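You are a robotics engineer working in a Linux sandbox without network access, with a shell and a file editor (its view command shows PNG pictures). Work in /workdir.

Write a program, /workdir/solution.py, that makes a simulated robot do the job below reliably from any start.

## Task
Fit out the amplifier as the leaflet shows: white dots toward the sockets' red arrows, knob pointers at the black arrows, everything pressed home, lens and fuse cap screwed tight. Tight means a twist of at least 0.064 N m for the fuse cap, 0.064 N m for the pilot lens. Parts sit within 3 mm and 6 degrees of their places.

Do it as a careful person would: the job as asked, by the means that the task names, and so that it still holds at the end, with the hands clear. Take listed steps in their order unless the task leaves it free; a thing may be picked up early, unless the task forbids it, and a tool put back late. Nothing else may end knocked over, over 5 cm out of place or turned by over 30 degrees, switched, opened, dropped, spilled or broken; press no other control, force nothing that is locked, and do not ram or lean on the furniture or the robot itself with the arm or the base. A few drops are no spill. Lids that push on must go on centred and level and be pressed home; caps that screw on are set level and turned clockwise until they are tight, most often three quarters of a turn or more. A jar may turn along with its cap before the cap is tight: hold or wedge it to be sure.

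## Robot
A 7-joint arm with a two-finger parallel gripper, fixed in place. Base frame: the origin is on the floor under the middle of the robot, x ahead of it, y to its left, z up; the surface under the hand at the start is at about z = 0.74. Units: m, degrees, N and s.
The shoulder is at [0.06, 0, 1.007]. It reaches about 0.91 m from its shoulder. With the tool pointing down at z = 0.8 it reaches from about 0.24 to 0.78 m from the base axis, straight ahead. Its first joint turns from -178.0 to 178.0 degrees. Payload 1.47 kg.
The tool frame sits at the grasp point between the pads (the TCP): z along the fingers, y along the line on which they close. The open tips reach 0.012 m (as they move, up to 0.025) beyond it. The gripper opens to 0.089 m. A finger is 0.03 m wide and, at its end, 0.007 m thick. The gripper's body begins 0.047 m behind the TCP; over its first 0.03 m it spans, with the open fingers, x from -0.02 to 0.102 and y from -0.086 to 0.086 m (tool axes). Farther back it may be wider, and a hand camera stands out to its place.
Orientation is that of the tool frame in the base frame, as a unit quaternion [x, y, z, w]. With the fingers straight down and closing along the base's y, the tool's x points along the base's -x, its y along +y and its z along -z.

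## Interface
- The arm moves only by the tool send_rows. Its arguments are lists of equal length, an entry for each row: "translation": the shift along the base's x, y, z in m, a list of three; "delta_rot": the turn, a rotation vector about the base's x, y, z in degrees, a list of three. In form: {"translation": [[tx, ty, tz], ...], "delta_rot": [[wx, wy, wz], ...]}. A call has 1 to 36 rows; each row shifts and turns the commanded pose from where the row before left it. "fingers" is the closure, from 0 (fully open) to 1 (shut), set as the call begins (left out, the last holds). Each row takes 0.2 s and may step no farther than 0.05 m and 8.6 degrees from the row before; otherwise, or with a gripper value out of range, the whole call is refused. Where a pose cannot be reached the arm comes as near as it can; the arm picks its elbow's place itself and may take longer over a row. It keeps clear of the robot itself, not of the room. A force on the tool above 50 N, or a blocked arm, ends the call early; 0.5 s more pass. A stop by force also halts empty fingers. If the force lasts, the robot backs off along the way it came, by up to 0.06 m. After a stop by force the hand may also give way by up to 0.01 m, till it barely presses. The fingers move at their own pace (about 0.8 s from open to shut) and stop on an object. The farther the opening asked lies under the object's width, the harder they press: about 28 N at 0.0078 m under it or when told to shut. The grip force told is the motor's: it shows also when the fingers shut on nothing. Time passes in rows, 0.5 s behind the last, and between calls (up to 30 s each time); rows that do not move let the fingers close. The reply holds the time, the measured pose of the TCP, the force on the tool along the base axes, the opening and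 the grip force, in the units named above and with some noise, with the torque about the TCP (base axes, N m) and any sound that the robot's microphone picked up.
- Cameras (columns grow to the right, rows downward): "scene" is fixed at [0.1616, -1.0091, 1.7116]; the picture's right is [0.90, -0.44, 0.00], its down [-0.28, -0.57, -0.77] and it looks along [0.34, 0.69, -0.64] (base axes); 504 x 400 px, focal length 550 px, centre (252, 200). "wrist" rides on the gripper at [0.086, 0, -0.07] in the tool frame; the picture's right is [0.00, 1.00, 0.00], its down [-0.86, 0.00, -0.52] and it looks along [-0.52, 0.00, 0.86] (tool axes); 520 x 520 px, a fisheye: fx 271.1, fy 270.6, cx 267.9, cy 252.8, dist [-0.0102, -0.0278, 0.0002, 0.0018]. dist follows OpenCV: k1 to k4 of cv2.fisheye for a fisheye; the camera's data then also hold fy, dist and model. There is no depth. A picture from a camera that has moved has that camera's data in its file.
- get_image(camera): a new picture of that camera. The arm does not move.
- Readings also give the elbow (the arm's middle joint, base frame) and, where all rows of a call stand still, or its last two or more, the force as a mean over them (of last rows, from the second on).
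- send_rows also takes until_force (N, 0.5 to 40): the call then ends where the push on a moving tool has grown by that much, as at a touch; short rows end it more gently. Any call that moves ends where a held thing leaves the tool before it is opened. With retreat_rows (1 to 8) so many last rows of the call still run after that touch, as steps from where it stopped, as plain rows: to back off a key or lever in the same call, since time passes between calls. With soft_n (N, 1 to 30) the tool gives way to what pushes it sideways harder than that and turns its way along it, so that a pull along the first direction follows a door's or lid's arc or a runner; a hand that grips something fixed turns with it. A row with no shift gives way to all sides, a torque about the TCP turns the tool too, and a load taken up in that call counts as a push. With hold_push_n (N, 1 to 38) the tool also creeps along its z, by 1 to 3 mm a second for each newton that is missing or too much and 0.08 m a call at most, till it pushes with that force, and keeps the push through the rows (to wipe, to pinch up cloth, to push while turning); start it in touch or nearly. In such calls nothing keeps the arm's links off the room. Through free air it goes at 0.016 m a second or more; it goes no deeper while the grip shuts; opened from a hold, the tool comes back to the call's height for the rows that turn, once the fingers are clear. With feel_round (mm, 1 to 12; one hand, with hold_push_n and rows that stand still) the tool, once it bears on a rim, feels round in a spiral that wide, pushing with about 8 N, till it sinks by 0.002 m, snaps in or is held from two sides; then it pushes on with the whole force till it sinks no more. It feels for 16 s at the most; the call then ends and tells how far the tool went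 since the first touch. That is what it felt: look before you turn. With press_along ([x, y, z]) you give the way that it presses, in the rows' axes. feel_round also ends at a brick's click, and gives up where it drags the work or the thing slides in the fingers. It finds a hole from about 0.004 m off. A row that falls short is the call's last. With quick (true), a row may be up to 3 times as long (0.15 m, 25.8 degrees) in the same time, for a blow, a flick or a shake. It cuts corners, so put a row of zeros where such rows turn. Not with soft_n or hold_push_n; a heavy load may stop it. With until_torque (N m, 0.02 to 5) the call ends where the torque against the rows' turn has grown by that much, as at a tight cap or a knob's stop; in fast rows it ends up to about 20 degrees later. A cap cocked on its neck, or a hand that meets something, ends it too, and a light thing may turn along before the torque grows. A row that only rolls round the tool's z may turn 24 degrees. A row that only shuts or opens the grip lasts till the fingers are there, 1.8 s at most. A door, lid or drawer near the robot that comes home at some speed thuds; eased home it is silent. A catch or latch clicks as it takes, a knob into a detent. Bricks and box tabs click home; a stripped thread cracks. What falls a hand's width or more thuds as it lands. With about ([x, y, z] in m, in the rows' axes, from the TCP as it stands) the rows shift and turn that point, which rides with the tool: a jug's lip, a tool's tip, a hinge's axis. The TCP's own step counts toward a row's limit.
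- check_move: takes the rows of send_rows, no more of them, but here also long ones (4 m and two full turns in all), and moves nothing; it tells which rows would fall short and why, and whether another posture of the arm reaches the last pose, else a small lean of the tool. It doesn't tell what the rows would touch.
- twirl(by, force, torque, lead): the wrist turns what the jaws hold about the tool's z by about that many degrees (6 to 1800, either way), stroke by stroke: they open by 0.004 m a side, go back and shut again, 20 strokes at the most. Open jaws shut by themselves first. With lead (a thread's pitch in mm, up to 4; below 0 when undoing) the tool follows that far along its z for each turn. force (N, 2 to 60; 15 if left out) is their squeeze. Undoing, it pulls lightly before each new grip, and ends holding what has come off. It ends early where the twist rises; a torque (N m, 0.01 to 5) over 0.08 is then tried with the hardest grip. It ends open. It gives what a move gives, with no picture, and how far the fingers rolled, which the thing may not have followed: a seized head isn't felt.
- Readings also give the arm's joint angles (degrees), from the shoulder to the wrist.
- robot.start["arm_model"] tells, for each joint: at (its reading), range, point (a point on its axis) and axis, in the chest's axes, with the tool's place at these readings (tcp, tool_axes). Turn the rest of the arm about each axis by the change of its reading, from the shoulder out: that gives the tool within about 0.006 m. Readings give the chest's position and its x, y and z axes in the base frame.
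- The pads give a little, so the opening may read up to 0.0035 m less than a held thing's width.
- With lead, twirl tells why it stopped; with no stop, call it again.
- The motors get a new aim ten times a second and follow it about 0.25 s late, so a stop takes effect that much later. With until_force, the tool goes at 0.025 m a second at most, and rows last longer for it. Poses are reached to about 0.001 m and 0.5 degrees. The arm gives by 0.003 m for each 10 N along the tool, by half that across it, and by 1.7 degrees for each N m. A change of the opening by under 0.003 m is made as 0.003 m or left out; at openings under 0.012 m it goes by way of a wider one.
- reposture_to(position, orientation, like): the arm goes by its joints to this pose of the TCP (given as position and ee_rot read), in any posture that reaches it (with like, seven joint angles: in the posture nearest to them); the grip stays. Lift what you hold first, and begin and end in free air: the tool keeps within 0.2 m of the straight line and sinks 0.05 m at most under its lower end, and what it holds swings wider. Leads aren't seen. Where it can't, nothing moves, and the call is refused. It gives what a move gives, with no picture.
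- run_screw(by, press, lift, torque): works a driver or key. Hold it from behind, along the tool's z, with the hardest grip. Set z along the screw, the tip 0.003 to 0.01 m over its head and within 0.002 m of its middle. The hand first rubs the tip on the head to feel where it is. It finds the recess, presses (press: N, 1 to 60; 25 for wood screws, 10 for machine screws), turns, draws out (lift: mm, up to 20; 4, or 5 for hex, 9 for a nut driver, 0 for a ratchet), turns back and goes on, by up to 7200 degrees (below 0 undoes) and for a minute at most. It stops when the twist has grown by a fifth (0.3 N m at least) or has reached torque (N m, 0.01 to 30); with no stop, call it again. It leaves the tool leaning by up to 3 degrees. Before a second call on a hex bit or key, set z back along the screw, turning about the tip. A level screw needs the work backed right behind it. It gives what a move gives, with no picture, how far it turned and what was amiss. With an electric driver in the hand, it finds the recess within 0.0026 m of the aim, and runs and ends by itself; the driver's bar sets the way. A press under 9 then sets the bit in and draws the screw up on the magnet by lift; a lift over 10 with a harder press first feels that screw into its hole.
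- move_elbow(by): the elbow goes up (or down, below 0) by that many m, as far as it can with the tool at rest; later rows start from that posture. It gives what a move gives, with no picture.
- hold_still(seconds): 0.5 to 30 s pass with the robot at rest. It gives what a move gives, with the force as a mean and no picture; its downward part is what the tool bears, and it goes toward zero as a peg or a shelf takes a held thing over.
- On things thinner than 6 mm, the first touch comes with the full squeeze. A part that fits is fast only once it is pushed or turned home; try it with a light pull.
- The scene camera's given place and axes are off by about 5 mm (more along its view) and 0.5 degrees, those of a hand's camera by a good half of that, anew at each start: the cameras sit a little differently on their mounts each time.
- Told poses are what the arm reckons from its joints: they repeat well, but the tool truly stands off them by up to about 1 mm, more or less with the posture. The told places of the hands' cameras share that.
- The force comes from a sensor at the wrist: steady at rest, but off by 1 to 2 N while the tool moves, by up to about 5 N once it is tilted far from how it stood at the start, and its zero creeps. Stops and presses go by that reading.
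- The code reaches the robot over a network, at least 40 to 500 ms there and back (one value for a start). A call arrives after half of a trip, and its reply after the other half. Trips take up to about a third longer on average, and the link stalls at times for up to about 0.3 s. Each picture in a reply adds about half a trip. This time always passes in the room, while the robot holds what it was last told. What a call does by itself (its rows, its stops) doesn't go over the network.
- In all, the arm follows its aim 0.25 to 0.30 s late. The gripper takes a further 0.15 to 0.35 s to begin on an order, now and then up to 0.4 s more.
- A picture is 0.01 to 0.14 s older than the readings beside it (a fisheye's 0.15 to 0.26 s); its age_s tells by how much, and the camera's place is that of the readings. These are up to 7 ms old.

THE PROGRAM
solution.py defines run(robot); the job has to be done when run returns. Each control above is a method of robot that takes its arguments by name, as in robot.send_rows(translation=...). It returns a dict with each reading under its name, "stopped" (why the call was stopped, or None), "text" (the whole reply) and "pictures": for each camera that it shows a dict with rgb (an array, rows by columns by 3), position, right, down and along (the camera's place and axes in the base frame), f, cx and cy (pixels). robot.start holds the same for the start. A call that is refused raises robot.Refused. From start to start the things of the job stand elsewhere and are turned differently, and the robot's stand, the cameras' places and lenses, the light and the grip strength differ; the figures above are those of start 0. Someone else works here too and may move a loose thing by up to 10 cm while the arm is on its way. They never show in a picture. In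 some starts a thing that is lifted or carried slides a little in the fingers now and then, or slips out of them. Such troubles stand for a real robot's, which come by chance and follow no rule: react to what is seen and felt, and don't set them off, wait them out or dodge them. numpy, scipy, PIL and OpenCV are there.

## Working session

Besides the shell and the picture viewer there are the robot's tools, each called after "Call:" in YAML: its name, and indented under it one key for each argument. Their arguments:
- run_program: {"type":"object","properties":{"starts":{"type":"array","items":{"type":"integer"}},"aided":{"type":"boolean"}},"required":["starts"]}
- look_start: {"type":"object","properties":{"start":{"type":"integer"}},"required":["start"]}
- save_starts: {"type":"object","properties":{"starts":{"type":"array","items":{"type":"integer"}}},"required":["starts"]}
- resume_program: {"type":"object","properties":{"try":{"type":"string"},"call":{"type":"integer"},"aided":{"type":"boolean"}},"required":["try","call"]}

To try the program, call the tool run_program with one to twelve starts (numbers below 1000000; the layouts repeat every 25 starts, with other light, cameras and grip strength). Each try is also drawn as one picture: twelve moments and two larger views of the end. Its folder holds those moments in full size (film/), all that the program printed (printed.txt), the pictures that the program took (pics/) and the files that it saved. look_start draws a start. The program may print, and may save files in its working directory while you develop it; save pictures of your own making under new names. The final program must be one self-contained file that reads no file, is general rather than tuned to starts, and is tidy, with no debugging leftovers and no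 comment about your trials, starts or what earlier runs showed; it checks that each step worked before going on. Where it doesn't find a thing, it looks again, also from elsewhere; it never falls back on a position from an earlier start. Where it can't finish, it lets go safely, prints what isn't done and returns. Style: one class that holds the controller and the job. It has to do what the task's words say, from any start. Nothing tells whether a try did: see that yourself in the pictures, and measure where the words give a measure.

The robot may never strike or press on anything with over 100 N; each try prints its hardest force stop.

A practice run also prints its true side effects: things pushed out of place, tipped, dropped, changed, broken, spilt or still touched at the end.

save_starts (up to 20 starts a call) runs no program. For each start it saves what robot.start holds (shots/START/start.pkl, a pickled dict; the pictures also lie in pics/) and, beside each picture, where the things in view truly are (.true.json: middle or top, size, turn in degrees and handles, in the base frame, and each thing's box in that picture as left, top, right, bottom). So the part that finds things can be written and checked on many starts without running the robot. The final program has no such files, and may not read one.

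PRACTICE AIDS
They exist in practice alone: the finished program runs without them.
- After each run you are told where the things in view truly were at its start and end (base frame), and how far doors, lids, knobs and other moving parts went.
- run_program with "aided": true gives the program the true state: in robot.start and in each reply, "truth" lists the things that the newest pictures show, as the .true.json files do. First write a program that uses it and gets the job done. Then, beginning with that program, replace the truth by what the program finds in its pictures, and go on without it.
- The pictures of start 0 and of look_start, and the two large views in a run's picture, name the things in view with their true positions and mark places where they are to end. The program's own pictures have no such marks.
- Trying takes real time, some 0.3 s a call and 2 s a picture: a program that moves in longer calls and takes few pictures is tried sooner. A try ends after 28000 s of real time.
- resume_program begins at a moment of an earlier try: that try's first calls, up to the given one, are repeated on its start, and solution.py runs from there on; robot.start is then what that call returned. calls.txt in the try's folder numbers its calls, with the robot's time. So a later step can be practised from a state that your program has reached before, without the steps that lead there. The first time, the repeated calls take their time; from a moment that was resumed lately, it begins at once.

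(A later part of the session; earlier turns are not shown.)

```bash
cd /workdir; grep -n "^!" runs/022_start7/log.txt; n=$(grep -n "^! lower" runs/022_start7/log.txt | cut -d: -f1); sed -n "$((n-14)),$((n+40))p" runs/022_start7/log.txt | grep -v pic | cut -c1-140; echo ....; n=$(grep -n "^! seat" runs/022_start7/log.txt | cut -d: -f1); sed -n "$((n-45)),$((n+32))p" runs/022_start7/log.txt | grep -v "pic\|swing" | cut -c1-110
```

```text
772:! lower no clear way for the arm
773:! screw_on no clear way for the arm
1102:! seat the knob didn't go into its place
1103:! fit_knob the knob didn't go into its place
   #660 t1178 swing K[ -45. -262.  816.] q[-21  18  -2 123 -26  36  89] dq2 
   #663 t1181 swing K[ -10. -309.  834.] q[-32  41  -1  80   9  77  85] dq1 
< locate . K[ -44.2 -325.7  757.5] tilt 0 head 0.0 q0.75 TRUE d[ 1.  -0.6 -0.7] tilt 0 yaw 169.0 ft [0.748, 0.767] 
< plan_screw hop(12.9/11.1 final) lean 15>15 end K[-64. -55. 816.] pitch 15 50.0 
> take lens hop(12.9/11.1 final) call 665
   #666 t1184 send_ K[  -9.9 -308.8  833.5] F[ 0.4 -0.8  0.9] w28.7/0 {'fingers': 0.676} 
   #667 t1186 swing K[ -37. -318.  825.] q[-26  28  -1 103 -17  55 119] dq1 
< confirm  q0.78 off 1.2 
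   #670 t1190 send_ K[ -45.7 -327.5  776.4] F[ 0.9 -0.1  1. ] w28.7/0 {'until_force': 7} 
   #671 t1192 send_ K[ -45.5 -327.6  776.7] F[ 0.9 -0.2  0.9] w20.4/27 {'fingers': 0.867} 
   #672 t1194 send_ K[ -46.  -327.3  817.5] F[ 1.2 -0.2  0.9] w20.4/28 {'until_force': 15} 
! lower no clear way for the arm
! screw_on no clear way for the arm
> recover call 672
   #674 t1200 send_ K[ -45.3 -327.2  887. ] F[ 1.  -0.3  0.7] w20.4/27 {'until_force': 25} 
   #675 t1201 swing K[ -45. -327.  808.] q[-27  29  -1 104 -18  52 119] dq1 
   #676 t1202 send_ K[ -46.  -326.9  784.1] F[0.8 0.  0.9] w20.4/28 {'until_force': 5} 
   #677 t1205 send_ K[ -45.7 -326.8  776.8] F[ 0.8 -0.2  1.2] w20.4/28 {'until_force': 4} ["stopped in row 10: the force on the tool changed
< lower  above 0.1 
   #678 t1206 send_ K[ -45.7 -326.8  776.8] F[ 0.9 -0.4  1.1] w28.7/0 {'fingers': 0.676} 
   #679 t1208 send_ K[ -36.2 -317.5  824.4] F[ 0.9 -0.5  0.9] w28.7/0  
   #680 t1210 send_ K[ -36.5 -318.1  855. ] F[0.7 0.  0.9] w28.7/0 {'until_force': 15} 
   #681 t1212 swing K[ -27. -322.  903.] q[-24  21  -2 102 -16  58 118] dq0 
   #682 t1213 swing K[ -18.   58. 1013.] q[ 14   5   1 104 -12  74 140] dq1 
   #683 t1215 swing K[-24.  54. 928.] q[ 14  15   1 104 -12  74 140] dq1 
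< check_chassis  [565.3  30.9   0.2] 0.18 
> screw_on lens [-64. -55. 807.] 12 5.20 call 685
   #686 t1218 swing K[-19.  56. 970.] q[ 14  10   1 104 -12  74 140] dq0 
   #687 t1220 swing K[  16. -284.  973.] q[-21  12   1 106 -21  51 114] dq1 
   #688 t1221 swing K[ -13. -272.  815.] q[-20  28  -1 106 -21  51 114] dq1 
   #691 t1224 swing K[   4. -337.  884.] q[-39  33   3  85  14  69 109] dq3 
   #692 t1226 swing K[  -6. -330.  834.] q[-36  38   0  84  16  70 108] dq0 
< locate . K[ -44.1 -325.3  757.5] tilt 0 head -120.1 q0.75 TRUE d[ 0.8 -0.5 -0.7] tilt 0 yaw 168.0 ft [0.748, 0.767] 
< plan_screw hop(14.3/13.3 final) lean 45>45 end K[-64. -55. 816.] pitch 45 60.0 
> take lens hop(14.3/13.3 final) call 694
   #695 t1230 swing K[   7. -308.  863.] q[-14  52  -3  61 -28  96 140] dq3 
   #696 t1231 swing K[  -7. -304.  815.] q[-16  57   1  61 -31  96 141] dq1 
< confirm  q0.81 off 0.3 
   #699 t1235 send_ K[ -38.4 -322.9  779. ] F[ 2.1  1.1 -0.5] w28.7/0 {'until_force': 7} 
   #700 t1236 send_ K[ -37.8 -321.9  779. ] F[2.1 1.  0.1] w20.7/22 {'fingers': 0.867} 
   #701 t1238 send_ K[ -37.9 -322.2  819.4] F[ 2.1  1.1 -0.5] w20.7/22 {'until_force': 15} 
   #702 t1241 swing K[  67. -348.  916.] q[-26  22   0 108 -62  26  90] dq0 
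   #703 t1243 swing K[-53. -70. 988.] q[-31  -5  -2 144 -92 -40  38] dq2 
   #704 t1244 swing K[-70. -59. 878.] q[-31  11  -2 144 -92 -40  38] dq2 
   #705 t1246 send_ K[-70.1 -58.8 854.3] F[ 0.  -0.7  0.6] w20.7/23 {'until_force': 5} 
   #706 t1249 send_ K[-69.9 -58.8 840.5] F[ 0.3 -0.5  1.2] w20.7/23 {'until_force': 4} ["stopped in row 14: the force on the tool changed by
< lower  above 2.5 
   #707 t1250 send_ K[-69.9 -58.8 840.5] F[-0.2 -0.5  3.4] w20.7/23  
....
   #952 t1675 send_ K[-119.4  303.9  823.8] F[ 1.2 -0.6  1. ] w30.8/0 {'fingers': 0.649} 
< confirm  q0.55 off 1.0 
   #956 t1682 send_ K[-128.3  265.8  772.4] F[ 1.1 -0.5  1.1] w30.8/0 {'until_force': 7} 
   #957 t1684 send_ K[-128.2  265.8  772.4] F[ 1.2 -0.6  1. ] w22.8/28 {'fingers': 0.84} 
   #958 t1686 send_ K[-127.7  265.9  812.4] F[ 1.1 -0.7  1. ] w22.8/27 {'until_force': 15} 
   #960 t1690 send_ K[-230.5  377.1  780.1] F[ 1.  -0.8  1.1] w22.8/28 {'until_force': 5} 
   #961 t1692 send_ K[-230.7  376.8  772.3] F[ 0.9 -1.   1.2] w22.8/28 {'until_force': 4} ["stopped in row 10:
< lower  above -0.1 
   #962 t1694 send_ K[-230.7  376.8  772.3] F[ 0.8 -0.9  0.9] w31.6/0 {'fingers': 0.649} 
   #963 t1695 send_ K[-219.3  369.7  820.5] F[ 0.8 -1.   0.7] w31.6/0  
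< locate . K[-226.8  374.1  748.5] tilt 0 head -30.0 q0.79 TRUE d[0.9 0.4 0.3] tilt 0 yaw -90.0 ft [0.74, 0.75
< plan_fit hop(1.5/0.4 final) lean 0>0 end K[-64.  65. 814.] pitch 0  
> take knob hop(1.5/0.4 final) call 969
< confirm  q0.74 off 0.2 
   #973 t1708 send_ K[-226.6  374.   767.2] F[ 0.7 -1.1  1. ] w31.6/0 {'until_force': 7} 
   #974 t1709 send_ K[-226.6  374.   767.1] F[ 0.6 -1.1  1.1] w22.8/23 {'fingers': 0.84} 
   #975 t1712 send_ K[-226.5  374.2  807.4] F[ 0.5 -1.2  1.1] w22.8/22 {'until_force': 15} 
   #978 t1718 send_ K[-63.5  64.8 852.5] F[ 0.7 -1.   1. ] w22.8/22 {'until_force': 5} 
   #979 t1720 send_ K[-63.4  65.  844.6] F[ 0.6 -1.1  1.2] w22.8/22 {'until_force': 4} ["stopped in row 9: the
< lower  above 11.5 
   #980 t1722 send_ K[-62.1  64.5 846.3] F[ 0.5 -1.2  1.3] w22.8/22 {'until_force': 4} ["stopped in row 7: the
   #981 t1724 send_ K[-64.5  65.1 845.9] F[ 1.3 -1.3  1.3] w22.8/22 {'until_force': 4} ["stopped in row 9: the
   #982 t1727 send_ K[-64.4  64.2 845.5] F[2.1 0.8 2. ] w22.8/23 {'until_force': 4} ["stopped in row 9: the fo
   #983 t1729 send_ K[-63.9  65.2 845. ] F[ 1.1 -1.5  1.2] w22.8/23 {'until_force': 4} ["stopped in row 8: the
   #984 t1731 send_ K[-60.3  64.7 846.8] F[ 0.5 -0.8  1.6] w22.8/23 {'until_force': 4} ["stopped in row 7: the
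   #985 t1733 send_ K[-67.2  65.9 847.1] F[ 0.5 -0.9  1.4] w22.8/22 {'until_force': 4} ["stopped in row 8: the
   #986 t1735 send_ K[-62.4  62.7 847. ] F[ 0.7 -0.8  1.1] w22.8/22 {'until_force': 4} ["stopped in row 9: the
   #987 t1738 send_ K[-65.4  67.1 846.9] F[ 0.6 -0.6  1.5] w22.8/23 {'until_force': 4} ["stopped in row 8: the
   #988 t1740 send_ K[-61.9  65.6 846.3] F[ 0.5 -1.   1.2] w22.8/22 {'until_force': 4} ["stopped in row 8: the
   #989 t1742 send_ K[-65.4  63.8 846.7] F[ 1.3 -0.5  1.1] w22.8/23 {'until_force': 4} ["stopped in row 8: the
   #990 t1744 send_ K[-59.2  63.8 846.7] F[ 0.6 -0.9  1.4] w22.8/23 {'until_force': 4} ["stopped in row 8: the
   #991 t1747 send_ K[-68.3  66.4 846.6] F[ 0.5 -0.9  1.6] w22.8/22 {'until_force': 4} ["stopped in row 8: the
   #992 t1749 send_ K[-57.3  62.8 846.6] F[ 0.4 -0.9  1.6] w22.8/22 {'until_force': 4} ["stopped in row 9: the
   #993 t1752 send_ K[-70.8  66.9 846.6] F[ 0.7 -1.1  1.3] w22.8/22 {'until_force': 4} ["stopped in row 9: the
! seat the knob didn't go into its place
! fit_knob the knob didn't go into its place
> recover call 993
   #995 t1756 send_ K[-70.8  66.7 917.2] F[ 0.6 -0.8  0.9] w22.8/22 {'until_force': 25} 
   #997 t1760 send_ K[-226.3  374.   774.5] F[ 0.7 -0.9  1. ] w22.8/22 {'until_force': 5} 
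   #998 t1763 send_ K[-225.9  374.3  766.9] F[ 0.5 -1.1  1.4] w22.8/22 {'until_force': 4} ["stopped in row 11:
< lower  above -0.2 
   #999 t1764 send_ K[-225.9  374.3  766.8] F[ 0.5 -0.8  1. ] w32.0/0 {'fingers': 0.649} 
   #1000 t1766 send_ K[-226.6  373.6  816.4] F[ 0.5 -1.   0.9] w32.0/0  
   #1001 t1768 send_ K[-226.7  373.7  846.6] F[ 0.6 -1.   0.9] w32.0/0 {'until_force': 15} 
< check_chassis  [565.4  30.9   0.2] 0.02 
> fit_knob knob [-64.  65. 806.] 15 8 call 1004
< locate . K[-226.7  373.8  748.5] tilt 0 head 165.3 q0.78 TRUE d[0.4 0.4 0.3] tilt 0 yaw -90.0 ft [0.74, 0.75
< plan_fit hop(4.4/3.4 final) lean 0>0 end K[-64.  65. 814.] pitch 0  
> take knob hop(4.4/3.4 final) call 1010
< confirm  q0.74 off 0.2 
   #1014 t1783 send_ K[-226.7  373.5  766.8] F[ 0.6 -0.9  1. ] w32.0/0 {'until_force': 7} 
   #1015 t1784 send_ K[-226.7  373.5  766.9] F[ 0.6 -0.9  1.2] w22.8/23 {'fingers': 0.84} 
   #1016 t1787 send_ K[-226.3  373.7  807.5] F[ 0.5 -1.   0.9] w22.8/22 {'until_force': 15} 
   #1019 t1793 send_ K[-64.   65.6 851.8] F[ 0.7 -0.7  1.1] w22.8/22 {'until_force': 5} 
   #1020 t1797 send_ K[-63.7  64.6 835.4] F[ 0.7 -0.7  1.4] w22.8/22 {'until_force': 4} ["stopped in row 17: t
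< lower  above 2.5 
```

```bash
cd /workdir && wc -l src/*.py
```

```text
    22 src/00_head.py
   246 src/10_util.py
    31 src/20_kit.py
   138 src/22_parts.py
    66 src/24_holds.py
   151 src/30_control.py
   166 src/40_camera.py
   270 src/50_see.py
   124 src/55_marks.py
   145 src/60_plan.py
   174 src/70_skills.py
   205 src/80_job.py
     4 src/90_run.py
    90 src/base0.py
   104 src/dev.py
    47 src/vt.py
  1983 total
```

```bash
cd /workdir && cat src/00_head.py src/10_util.py src/20_kit.py
```

```text
"""Fits out the valve amplifier kit, step by step as its leaflet shows.

Lengths are in mm and angles in degrees; a pose is a 4 x 4 matrix in the robot's base frame.
The kit's own frame lies under the middle of the chassis, with x to its back and y to its left.
A part's own frame lies at its foot, with z along its axis.
"""
from types import SimpleNamespace

import cv2
import numpy as np
from scipy.optimize import least_squares
from scipy.spatial.transform import Rotation

X, Y, Z = np.eye(3)
STANDOFF = 50.0  # how far back the hand waits before it closes in on a part
WIDE_AIMS = ((-0.3, 0, 1), (0.1, 0, 1), (-0.25, 0.55, 1), (-0.25, -0.55, 1))
PROBES = [(1.7, 0), (-1.7, 0), (0, 1.4), (0, -1.4), (3.4, 0), (-3.4, 0), (1.7, 1.4), (-1.7, -1.4), (1.7, -1.4), (-1.7, 1.4),
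          (5.1, 0), (-5.1, 0), (6.8, 0), (-6.8, 0)]  # where to try for a hole: along the pads and across them
TIGHT = 0.095  # the twist, in N m, to which the lens and the fuse cap are screwed
LEAD = 1.5  # how far they sink in a turn
HOP = 3.0  # the forfeit for laying a part down and taking it anew


# ---------------------------------------------------------------------------------- geometry

def unit(v):
    v = np.asarray(v, float)
    return v / (np.linalg.norm(v, axis=-1, keepdims=True) + 1e-12)


def pose(p=(0, 0, 0), rot=np.eye(3)):
    p, rot = np.asarray(p, float), np.asarray(rot, float)
    out = np.zeros(np.broadcast_shapes(p.shape[:-1], rot.shape[:-2]) + (4, 4))
    out[..., :3, :3], out[..., :3, 3], out[..., 3, 3] = rot, p, 1
    return out


def turn(axis, degrees=1.0):
    """The pose, or poses, of a turn about an axis through the origin."""
    vector = np.asarray(axis, float) * np.asarray(degrees, float)[..., None]
    rot = Rotation.from_rotvec(vector.reshape(-1, 3), degrees=True).as_matrix()
    return pose(rot=rot.reshape(vector.shape + (3,)))


def along(p, axis, side=X):
    """The pose at p with its z along the axis and its x as near to the side as can be."""
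    z = unit(axis)
    y = unit(np.cross(z, np.asarray(side) + 1e-6 * np.array([1, 2, 3])))
    return pose(p, np.stack(np.broadcast_arrays(np.cross(y, z), y, z), -1))


def apply(frame, points):
    points = np.asarray(points, float)
    if points.ndim == 1:
        return frame[..., :3, :3] @ points + frame[..., :3, 3]
    return points @ np.swapaxes(frame[..., :3, :3], -1, -2) + frame[..., None, :3, 3]


def invert(frame):
    rot = np.swapaxes(frame[..., :3, :3], -1, -2)
    return pose(-(rot @ frame[..., :3, 3:])[..., 0], rot)


def heading(v):
    return np.degrees(np.arctan2(v[..., 1], v[..., 0]))


def level(degrees):
    a = np.radians(degrees)
    return np.stack([np.cos(a), np.sin(a), np.zeros_like(a)], -1)


def lean(v):
    return np.degrees(np.arccos(np.clip(unit(v)[..., 2], -1, 1)))


def wrap(degrees):
    return (degrees + 180) % 360 - 180


def grid(*axes):
    return [a.ravel() for a in np.meshgrid(*[np.asarray(a, float) for a in axes], indexing="ij")]


def box(x0, x1, y0, y1, z0, z1):
    """A solid is a pose and its half sizes: three for a box, radius and half length for a cylinder."""
    return pose(((x0 + x1) / 2, (y0 + y1) / 2, (z0 + z1) / 2)), np.array([x1 - x0, y1 - y0, z1 - z0]) / 2


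def cylinder(x, y, radius, z0, z1):
    return pose((x, y, (z0 + z1) / 2)), np.array([radius, (z1 - z0) / 2])


def placed(frame, solids):
    return [(frame @ at, half) for at, half in solids]


def distance(points, solids, limit=30.0):
    """Signed distance of points (..., 3) from the nearest solid, up to the limit."""
    flat = points.reshape(-1, 3).astype(np.float32)
    out = np.full(len(flat), limit, np.float32)
    low, high = flat.min(0), flat.max(0)
    for at, half in solids:
        reach = np.abs(at[:3, :3]) @ (half if len(half) == 3 else half[[0, 0, 1]]) + limit
        a, b = at[:3, 3] - reach, at[:3, 3] + reach
        if (a > high).any() or (b < low).any():
            continue
        near = np.flatnonzero((flat[:, 2] < b[2]) & (flat[:, 0] > a[0]) & (flat[:, 0] < b[0])
                              & (flat[:, 1] > a[1]) & (flat[:, 1] < b[1]))
        local = ((flat[near] - at[:3, 3]) @ at[:3, :3]).T
        if len(half) == 2:
            local = np.stack([np.hypot(local[0], local[1]), local[2]])
        over = np.abs(local) - half[:, None]
        gap = np.sqrt((np.maximum(over, 0) ** 2).sum(0)) + np.minimum(over.max(0), 0)
        out[near] = np.minimum(out[near], gap)
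    return out.reshape(points.shape[:-1])


def clearance(frames, balls, solids, limit=20.0):
    """The least gap between the solids and balls (x, y, z, radius) that ride on each of the frames."""
    gaps = distance(apply(frames, balls[:, :3]), solids, limit + balls[:, 3].max()) - balls[:, 3]
    return np.minimum(gaps.min(-1), limit)


# ---------------------------------------------------------------------------------- the arm

LINKS = np.array([[0, 0, 0], [0, 0, 293], [52.5, 0, 0], [-77.5, 0, 342.5], [0, 0, 0], [-76, 0, 97], [0, 0, 149.8]])
JOINT_LOW = np.array([-170, -110, -170, 29, -168, -90, -168])
JOINT_HIGH = np.array([170, 112, 170, 175, 168, 160, 168])
HALF_TURN = turn(Z, 180)


def forward(shoulder, joints):
    """The tool's pose and the places of the seven joints."""
    frame, places = pose(shoulder), []
    for i, link in enumerate(LINKS):
        frame = frame @ turn(Y if i % 2 else Z, joints[..., i])
        places.append(frame[..., :3, 3])
        frame = frame @ pose(link)
    return frame @ HALF_TURN, np.stack(places, -2)


def arm_plane(shoulder, tools, roll):
    """For given angles of the last joint: the first, second and fourth joint and the wrist's axis."""
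    c, s = np.cos(roll)[..., None], np.sin(roll)[..., None]
    x, y, z, p = (tools[..., :3, i] for i in range(4))
    wrist = p - shoulder - (LINKS[5, 2] + LINKS[6, 2]) * z - LINKS[5, 0] * (s * y - c * x)
    upper, fore = 1j * LINKS[2, 0] + LINKS[1, 2], 1j * LINKS[3, 0] + LINKS[3, 2]
    goal = 1j * np.hypot(wrist[..., 0], wrist[..., 1]) + wrist[..., 2]
    bend = (abs(goal) ** 2 - abs(upper) ** 2 - abs(fore) ** 2) / (2 * abs(upper) * abs(fore))
    elbow = np.arccos(np.clip(bend, -1, 1)) + np.angle(upper / fore)
    pitch = np.angle(goal / (upper + fore * np.exp(1j * elbow)))
    swing = np.arctan2(wrist[..., 1], wrist[..., 0])
    axis = -s * x - c * y
    ahead = axis[..., 0] * np.cos(swing) + axis[..., 1] * np.sin(swing)
    return swing, pitch, elbow, axis, ahead * np.sin(pitch + elbow) + axis[..., 2] * np.cos(pitch + elbow)


def inverse(shoulder, tools):
    """All postures with the elbow up that reach the tool poses, and the pose that each belongs to."""
    rolls = np.radians(np.linspace(JOINT_LOW[6], JOINT_HIGH[6], 29))
    skew = arm_plane(shoulder, tools[:, None], rolls)[4]
    which, step = np.nonzero(skew[:, :-1] * skew[:, 1:] <= 0)
    tools, low, high, sign = tools[which], rolls[step], rolls[step + 1], np.sign(skew[which, step])
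    for _ in range(12):
        roll = (low + high) / 2
        swing, pitch, elbow, axis, skew = arm_plane(shoulder, tools, roll)
        low, high = np.where(skew * sign > 0, roll, low), np.where(skew * sign > 0, high, roll)
    fore = (turn(Z, np.degrees(swing)) @ turn(Y, np.degrees(pitch + elbow)))[:, :3, :3]
    axis, z = np.einsum("nij,ni->nj", fore, axis), np.einsum("nij,ni->nj", fore, tools[:, :3, 2])
    twist = np.arctan2(-axis[:, 0], axis[:, 1])
    nod = np.arctan2(z[:, 0] * np.cos(twist) + z[:, 1] * np.sin(twist), z[:, 2])
    joints = np.degrees(np.stack([swing, pitch, 0 * swing, elbow, twist, nod, roll], -1))
    good = ((joints > JOINT_LOW) & (joints < JOINT_HIGH)).all(1) & (np.abs(joints[:, 5]) > 14)
    return joints[good], which[good]


def arm_balls(places):
    """Centres and radii of balls that cover the arm from its elbow to its flange."""
    fore = [places[..., 3, :] + t * (places[..., 5, :] - places[..., 3, :]) for t in np.linspace(0, 1, 6)]
    wrist = [places[..., 5, :] + t * (places[..., 6, :] - places[..., 5, :]) for t in (0.3, 0.6)]
    return np.stack(fore + wrist, -2), np.array([85, 90, 85, 80, 80, 80, 75, 60])


def fingertips(opening):
    """How far the tips reach beyond the grasp point."""
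    return np.sqrt(55 ** 2 - (opening / 2 - 9) ** 2) - 30.3


def hand_balls(opening):
    """Balls (x, y, z, radius) in the tool frame that cover the fingers, the gripper and the camera."""
    inner, tip = opening / 2, fingertips(opening)
    crank = np.arcsin((inner - 9) / 55) + 0.42
    finger = [(x, inner + 3.5, tip - back, 3.5) for x in (-12, -4, 4, 12) for back in (3, 10)]
    finger += [(x, inner + 3.5, tip - back, 3.5) for x in (-12, 12) for back in (17, 24, 32)]
    finger += [(x, inner + 7.5, tip - back, 6.5) for x in (-3, 3) for back in (15, 25, 35)]
    finger += [(x, inner + 10, tip - 44, 8) for x in (-8, 8)] + [(0, inner + 18, tip - 49, 10), (0, inner + 26, tip - 59, 10)]
    finger += [(0, 35 + length * np.sin(crank), length * np.cos(crank) - 90.7, 9.5) for length in (22, 36, 50)]
    body = [(x, y, -56, 11) for x in (-14, 14) for y in (-39, -20, 0, 20, 39)]
    body += [(0, y, z, r) for y in (-28, 0, 28) for z, r in ((-74, 27), (-97, 30))]
    body += [(0, y, -122, 36) for y in (-12, 12)] + [(0, 0, -150, 43), (0, 0, -178, 56), (0, -44, -158, 12)]
    body += [(x, y, z, 11) for x, z in ((-33, -88), (-46, -88), (-46, -106)) for y in (-8, 8)]
    body += [(90, 0, -80, 22), (68, 0, -105, 12), (52, 0, -120, 12)]
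    return np.array(finger + [(x, -y, z, r) for x, y, z, r in finger] + body)


# ---------------------------------------------------------------------------------- pictures

def project(view, points):
    """Pixel columns and rows of points in a view."""
    local = (points - view.pose[:3, 3]) @ view.pose[:3, :3]
    x, y, z = local[..., 0], local[..., 1], local[..., 2]
    if view.dist is None:
        scale = 1 / np.maximum(z, 1e-3)
    else:
        r = np.hypot(x, y) + 1e-9
        t = np.minimum(np.arctan2(r, z), 1.6)
        k, t2 = view.dist, t * t
        scale = t * (1 + t2 * (k[0] + t2 * (k[1] + t2 * (k[2] + t2 * k[3])))) / r
    return np.stack([view.fx * x * scale + view.cx, view.fy * y * scale + view.cy], -1)


def sample(image, pixels):
    """An image's values at pixels (..., 2); zero outside of it."""
    count = pixels.size // 2
    flat = np.zeros((-(-count // 1024) * 1024, 2), np.float32)
    flat[:count] = pixels.reshape(-1, 2)
    values = cv2.remap(image, flat.reshape(-1, 1024, 2), None, cv2.INTER_LINEAR)
    return values.reshape(len(flat), -1)[:count].reshape(pixels.shape[:-1] + image.shape[2:])


def plan_view(frame, half_x, half_y, step):
    """A raster of points in a frame's x-y plane, with rows along x and columns along y."""
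    x, y = np.meshgrid(np.arange(-half_x, half_x + 1e-6, step), np.arange(-half_y, half_y + 1e-6, step), indexing="ij")
    return apply(frame, np.stack([x, y, 0 * x], -1))


def pixel_rays(view, step):
    """The directions in which every step-th pixel of a view looks."""
    rows, columns = np.mgrid[:view.rgb.shape[0]:step, :view.rgb.shape[1]:step] + (step - 1) / 2
    x, y = (columns - view.cx) / view.fx, (rows - view.cy) / view.fy
    r = np.hypot(x, y) + 1e-9
    t = np.arctan(r) if view.dist is None else r
    for _ in range(0 if view.dist is None else 5):
        t = r / (1 + np.polyval([*view.dist[::-1], 0], t * t))
    return np.stack([x / r * np.sin(t), y / r * np.sin(t), np.cos(t)], -1) @ view.pose[:3, :3].T


def cast(origin, rays, solids):
    """How far each ray goes till it meets a solid, and which one that is."""
    flat = rays.reshape(-1, 3).astype(np.float32)
    depth, which = np.full(len(flat), 5000, np.float32), np.full(len(flat), -1)
    for index, (at, half) in enumerate(solids):
        offset, size = at[:3, 3] - origin, np.linalg.norm(half)
        span = np.linalg.norm(offset)
        near = np.flatnonzero(flat @ offset >= (np.sqrt(span ** 2 - size ** 2) if span > size else -span))
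        o, d = -offset @ at[:3, :3], flat[near] @ at[:3, :3] + 1e-9
        faces = 3 if len(half) == 3 else 1
        walls = [(side * half[-faces:] - o[-faces:]) / d[:, -faces:] for side in (-1, 1)]
        enter, leave = np.minimum(*walls).max(1), np.maximum(*walls).min(1)
        if len(half) == 2:
            a, b = (d[:, :2] ** 2).sum(1), d[:, :2] @ o[:2]
            root = np.sqrt(np.maximum(b * b - a * (o[:2] @ o[:2] - half[0] ** 2), 0))
            enter, leave = np.maximum(enter, (-b - root) / a), np.minimum(leave, (root - b) / a)
        hit = (enter < leave) & (enter > 0) & (enter < depth[near])
        depth[near[hit]], which[near[hit]] = enter[hit], index
    return depth.reshape(rays.shape[:-1]), which.reshape(rays.shape[:-1])


# ---------------------------------------------------------------------------------- the kit

TABLE, BOARD, PLATE, SOCKET_TOP = 740.0, 748.0, 804.0, 818.6
PANEL = (-90.05, -44.2, -153.0, 153.0)
SOCKETS = [(62, -32), (62, 32), (-8, 125), (-8, 62), (-8, -46), (-8, -100)]
BUSHES = [(-8, -11), (-8, -135)]
SHAFTS = [(-64, 120), (-64, 65), (-64, 10)]
LAMP, HOLDER = (-64, -55), (-64, -118)
RINGS = [(60, 225), (60, 300), (135, 225), (-10, -225), (60, -225), (135, -225)]
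POSTS = [(13, -305), (137, -305)]
FUSE_STAND = (-75, -210)
STANDS = {"guard": pose((75, -305, BOARD)), "fuse": pose((*FUSE_STAND, BOARD + 1))}
VALVE_FOOT = 805.5

GROUND = [box(-1500, 1500, -1500, 1500, 600, TABLE), box(-110, 190, -350, 350, 700, BOARD)]
HOLDERS = ([cylinder(x, y, 14.5, BOARD, 762) for x, y in RINGS] + [cylinder(x, y, 7.5, BOARD, 774) for x, y in POSTS]
           + [cylinder(*FUSE_STAND, 7.5, BOARD, 760)])
CHASSIS = [box(-95, 95, -160, 160, BOARD, PLATE),
           box(50, 76, 75, 147, PLATE, 871), box(50, 76, -147, -75, PLATE, 871),
           box(37, 89, 83, 139, PLATE, 863), box(37, 89, -139, -83, PLATE, 863)]
FITTINGS = ([cylinder(x, y, 17.3, PLATE, SOCKET_TOP) for x, y in SOCKETS]
            + [cylinder(x, y, 7.5, PLATE, 817) for x, y in BUSHES] + [cylinder(x, y, 3.2, PLATE, 821) for x, y in SHAFTS]
            + [cylinder(*LAMP, 6.5, PLATE, 819), cylinder(*HOLDER, 6.5, PLATE, 824)])
LEAFLET = [(pose((321, -267, 867)) @ turn(Y, 35.8), np.array([10, 229, 165])), box(300, 412, -496, -38, TABLE, 850)]
SHIRT = [cylinder(320, 130, 92, TABLE, 812), cylinder(245, 160, 44, TABLE, 775), cylinder(320, 55, 46, TABLE, 790)]
SURROUNDINGS = LEAFLET + SHIRT + [box(-115, 85, 518, 950, TABLE, 1005), box(110, 360, 570, 950, TABLE, 830)]
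LABEL = box(-108, -93, 238, 344, BOARD, BOARD + 0.3)
LEADS = box(105, 420, 392, 640, TABLE, TABLE + 4)
TABLE_TOP = (-365, 425, -605, 900)
```

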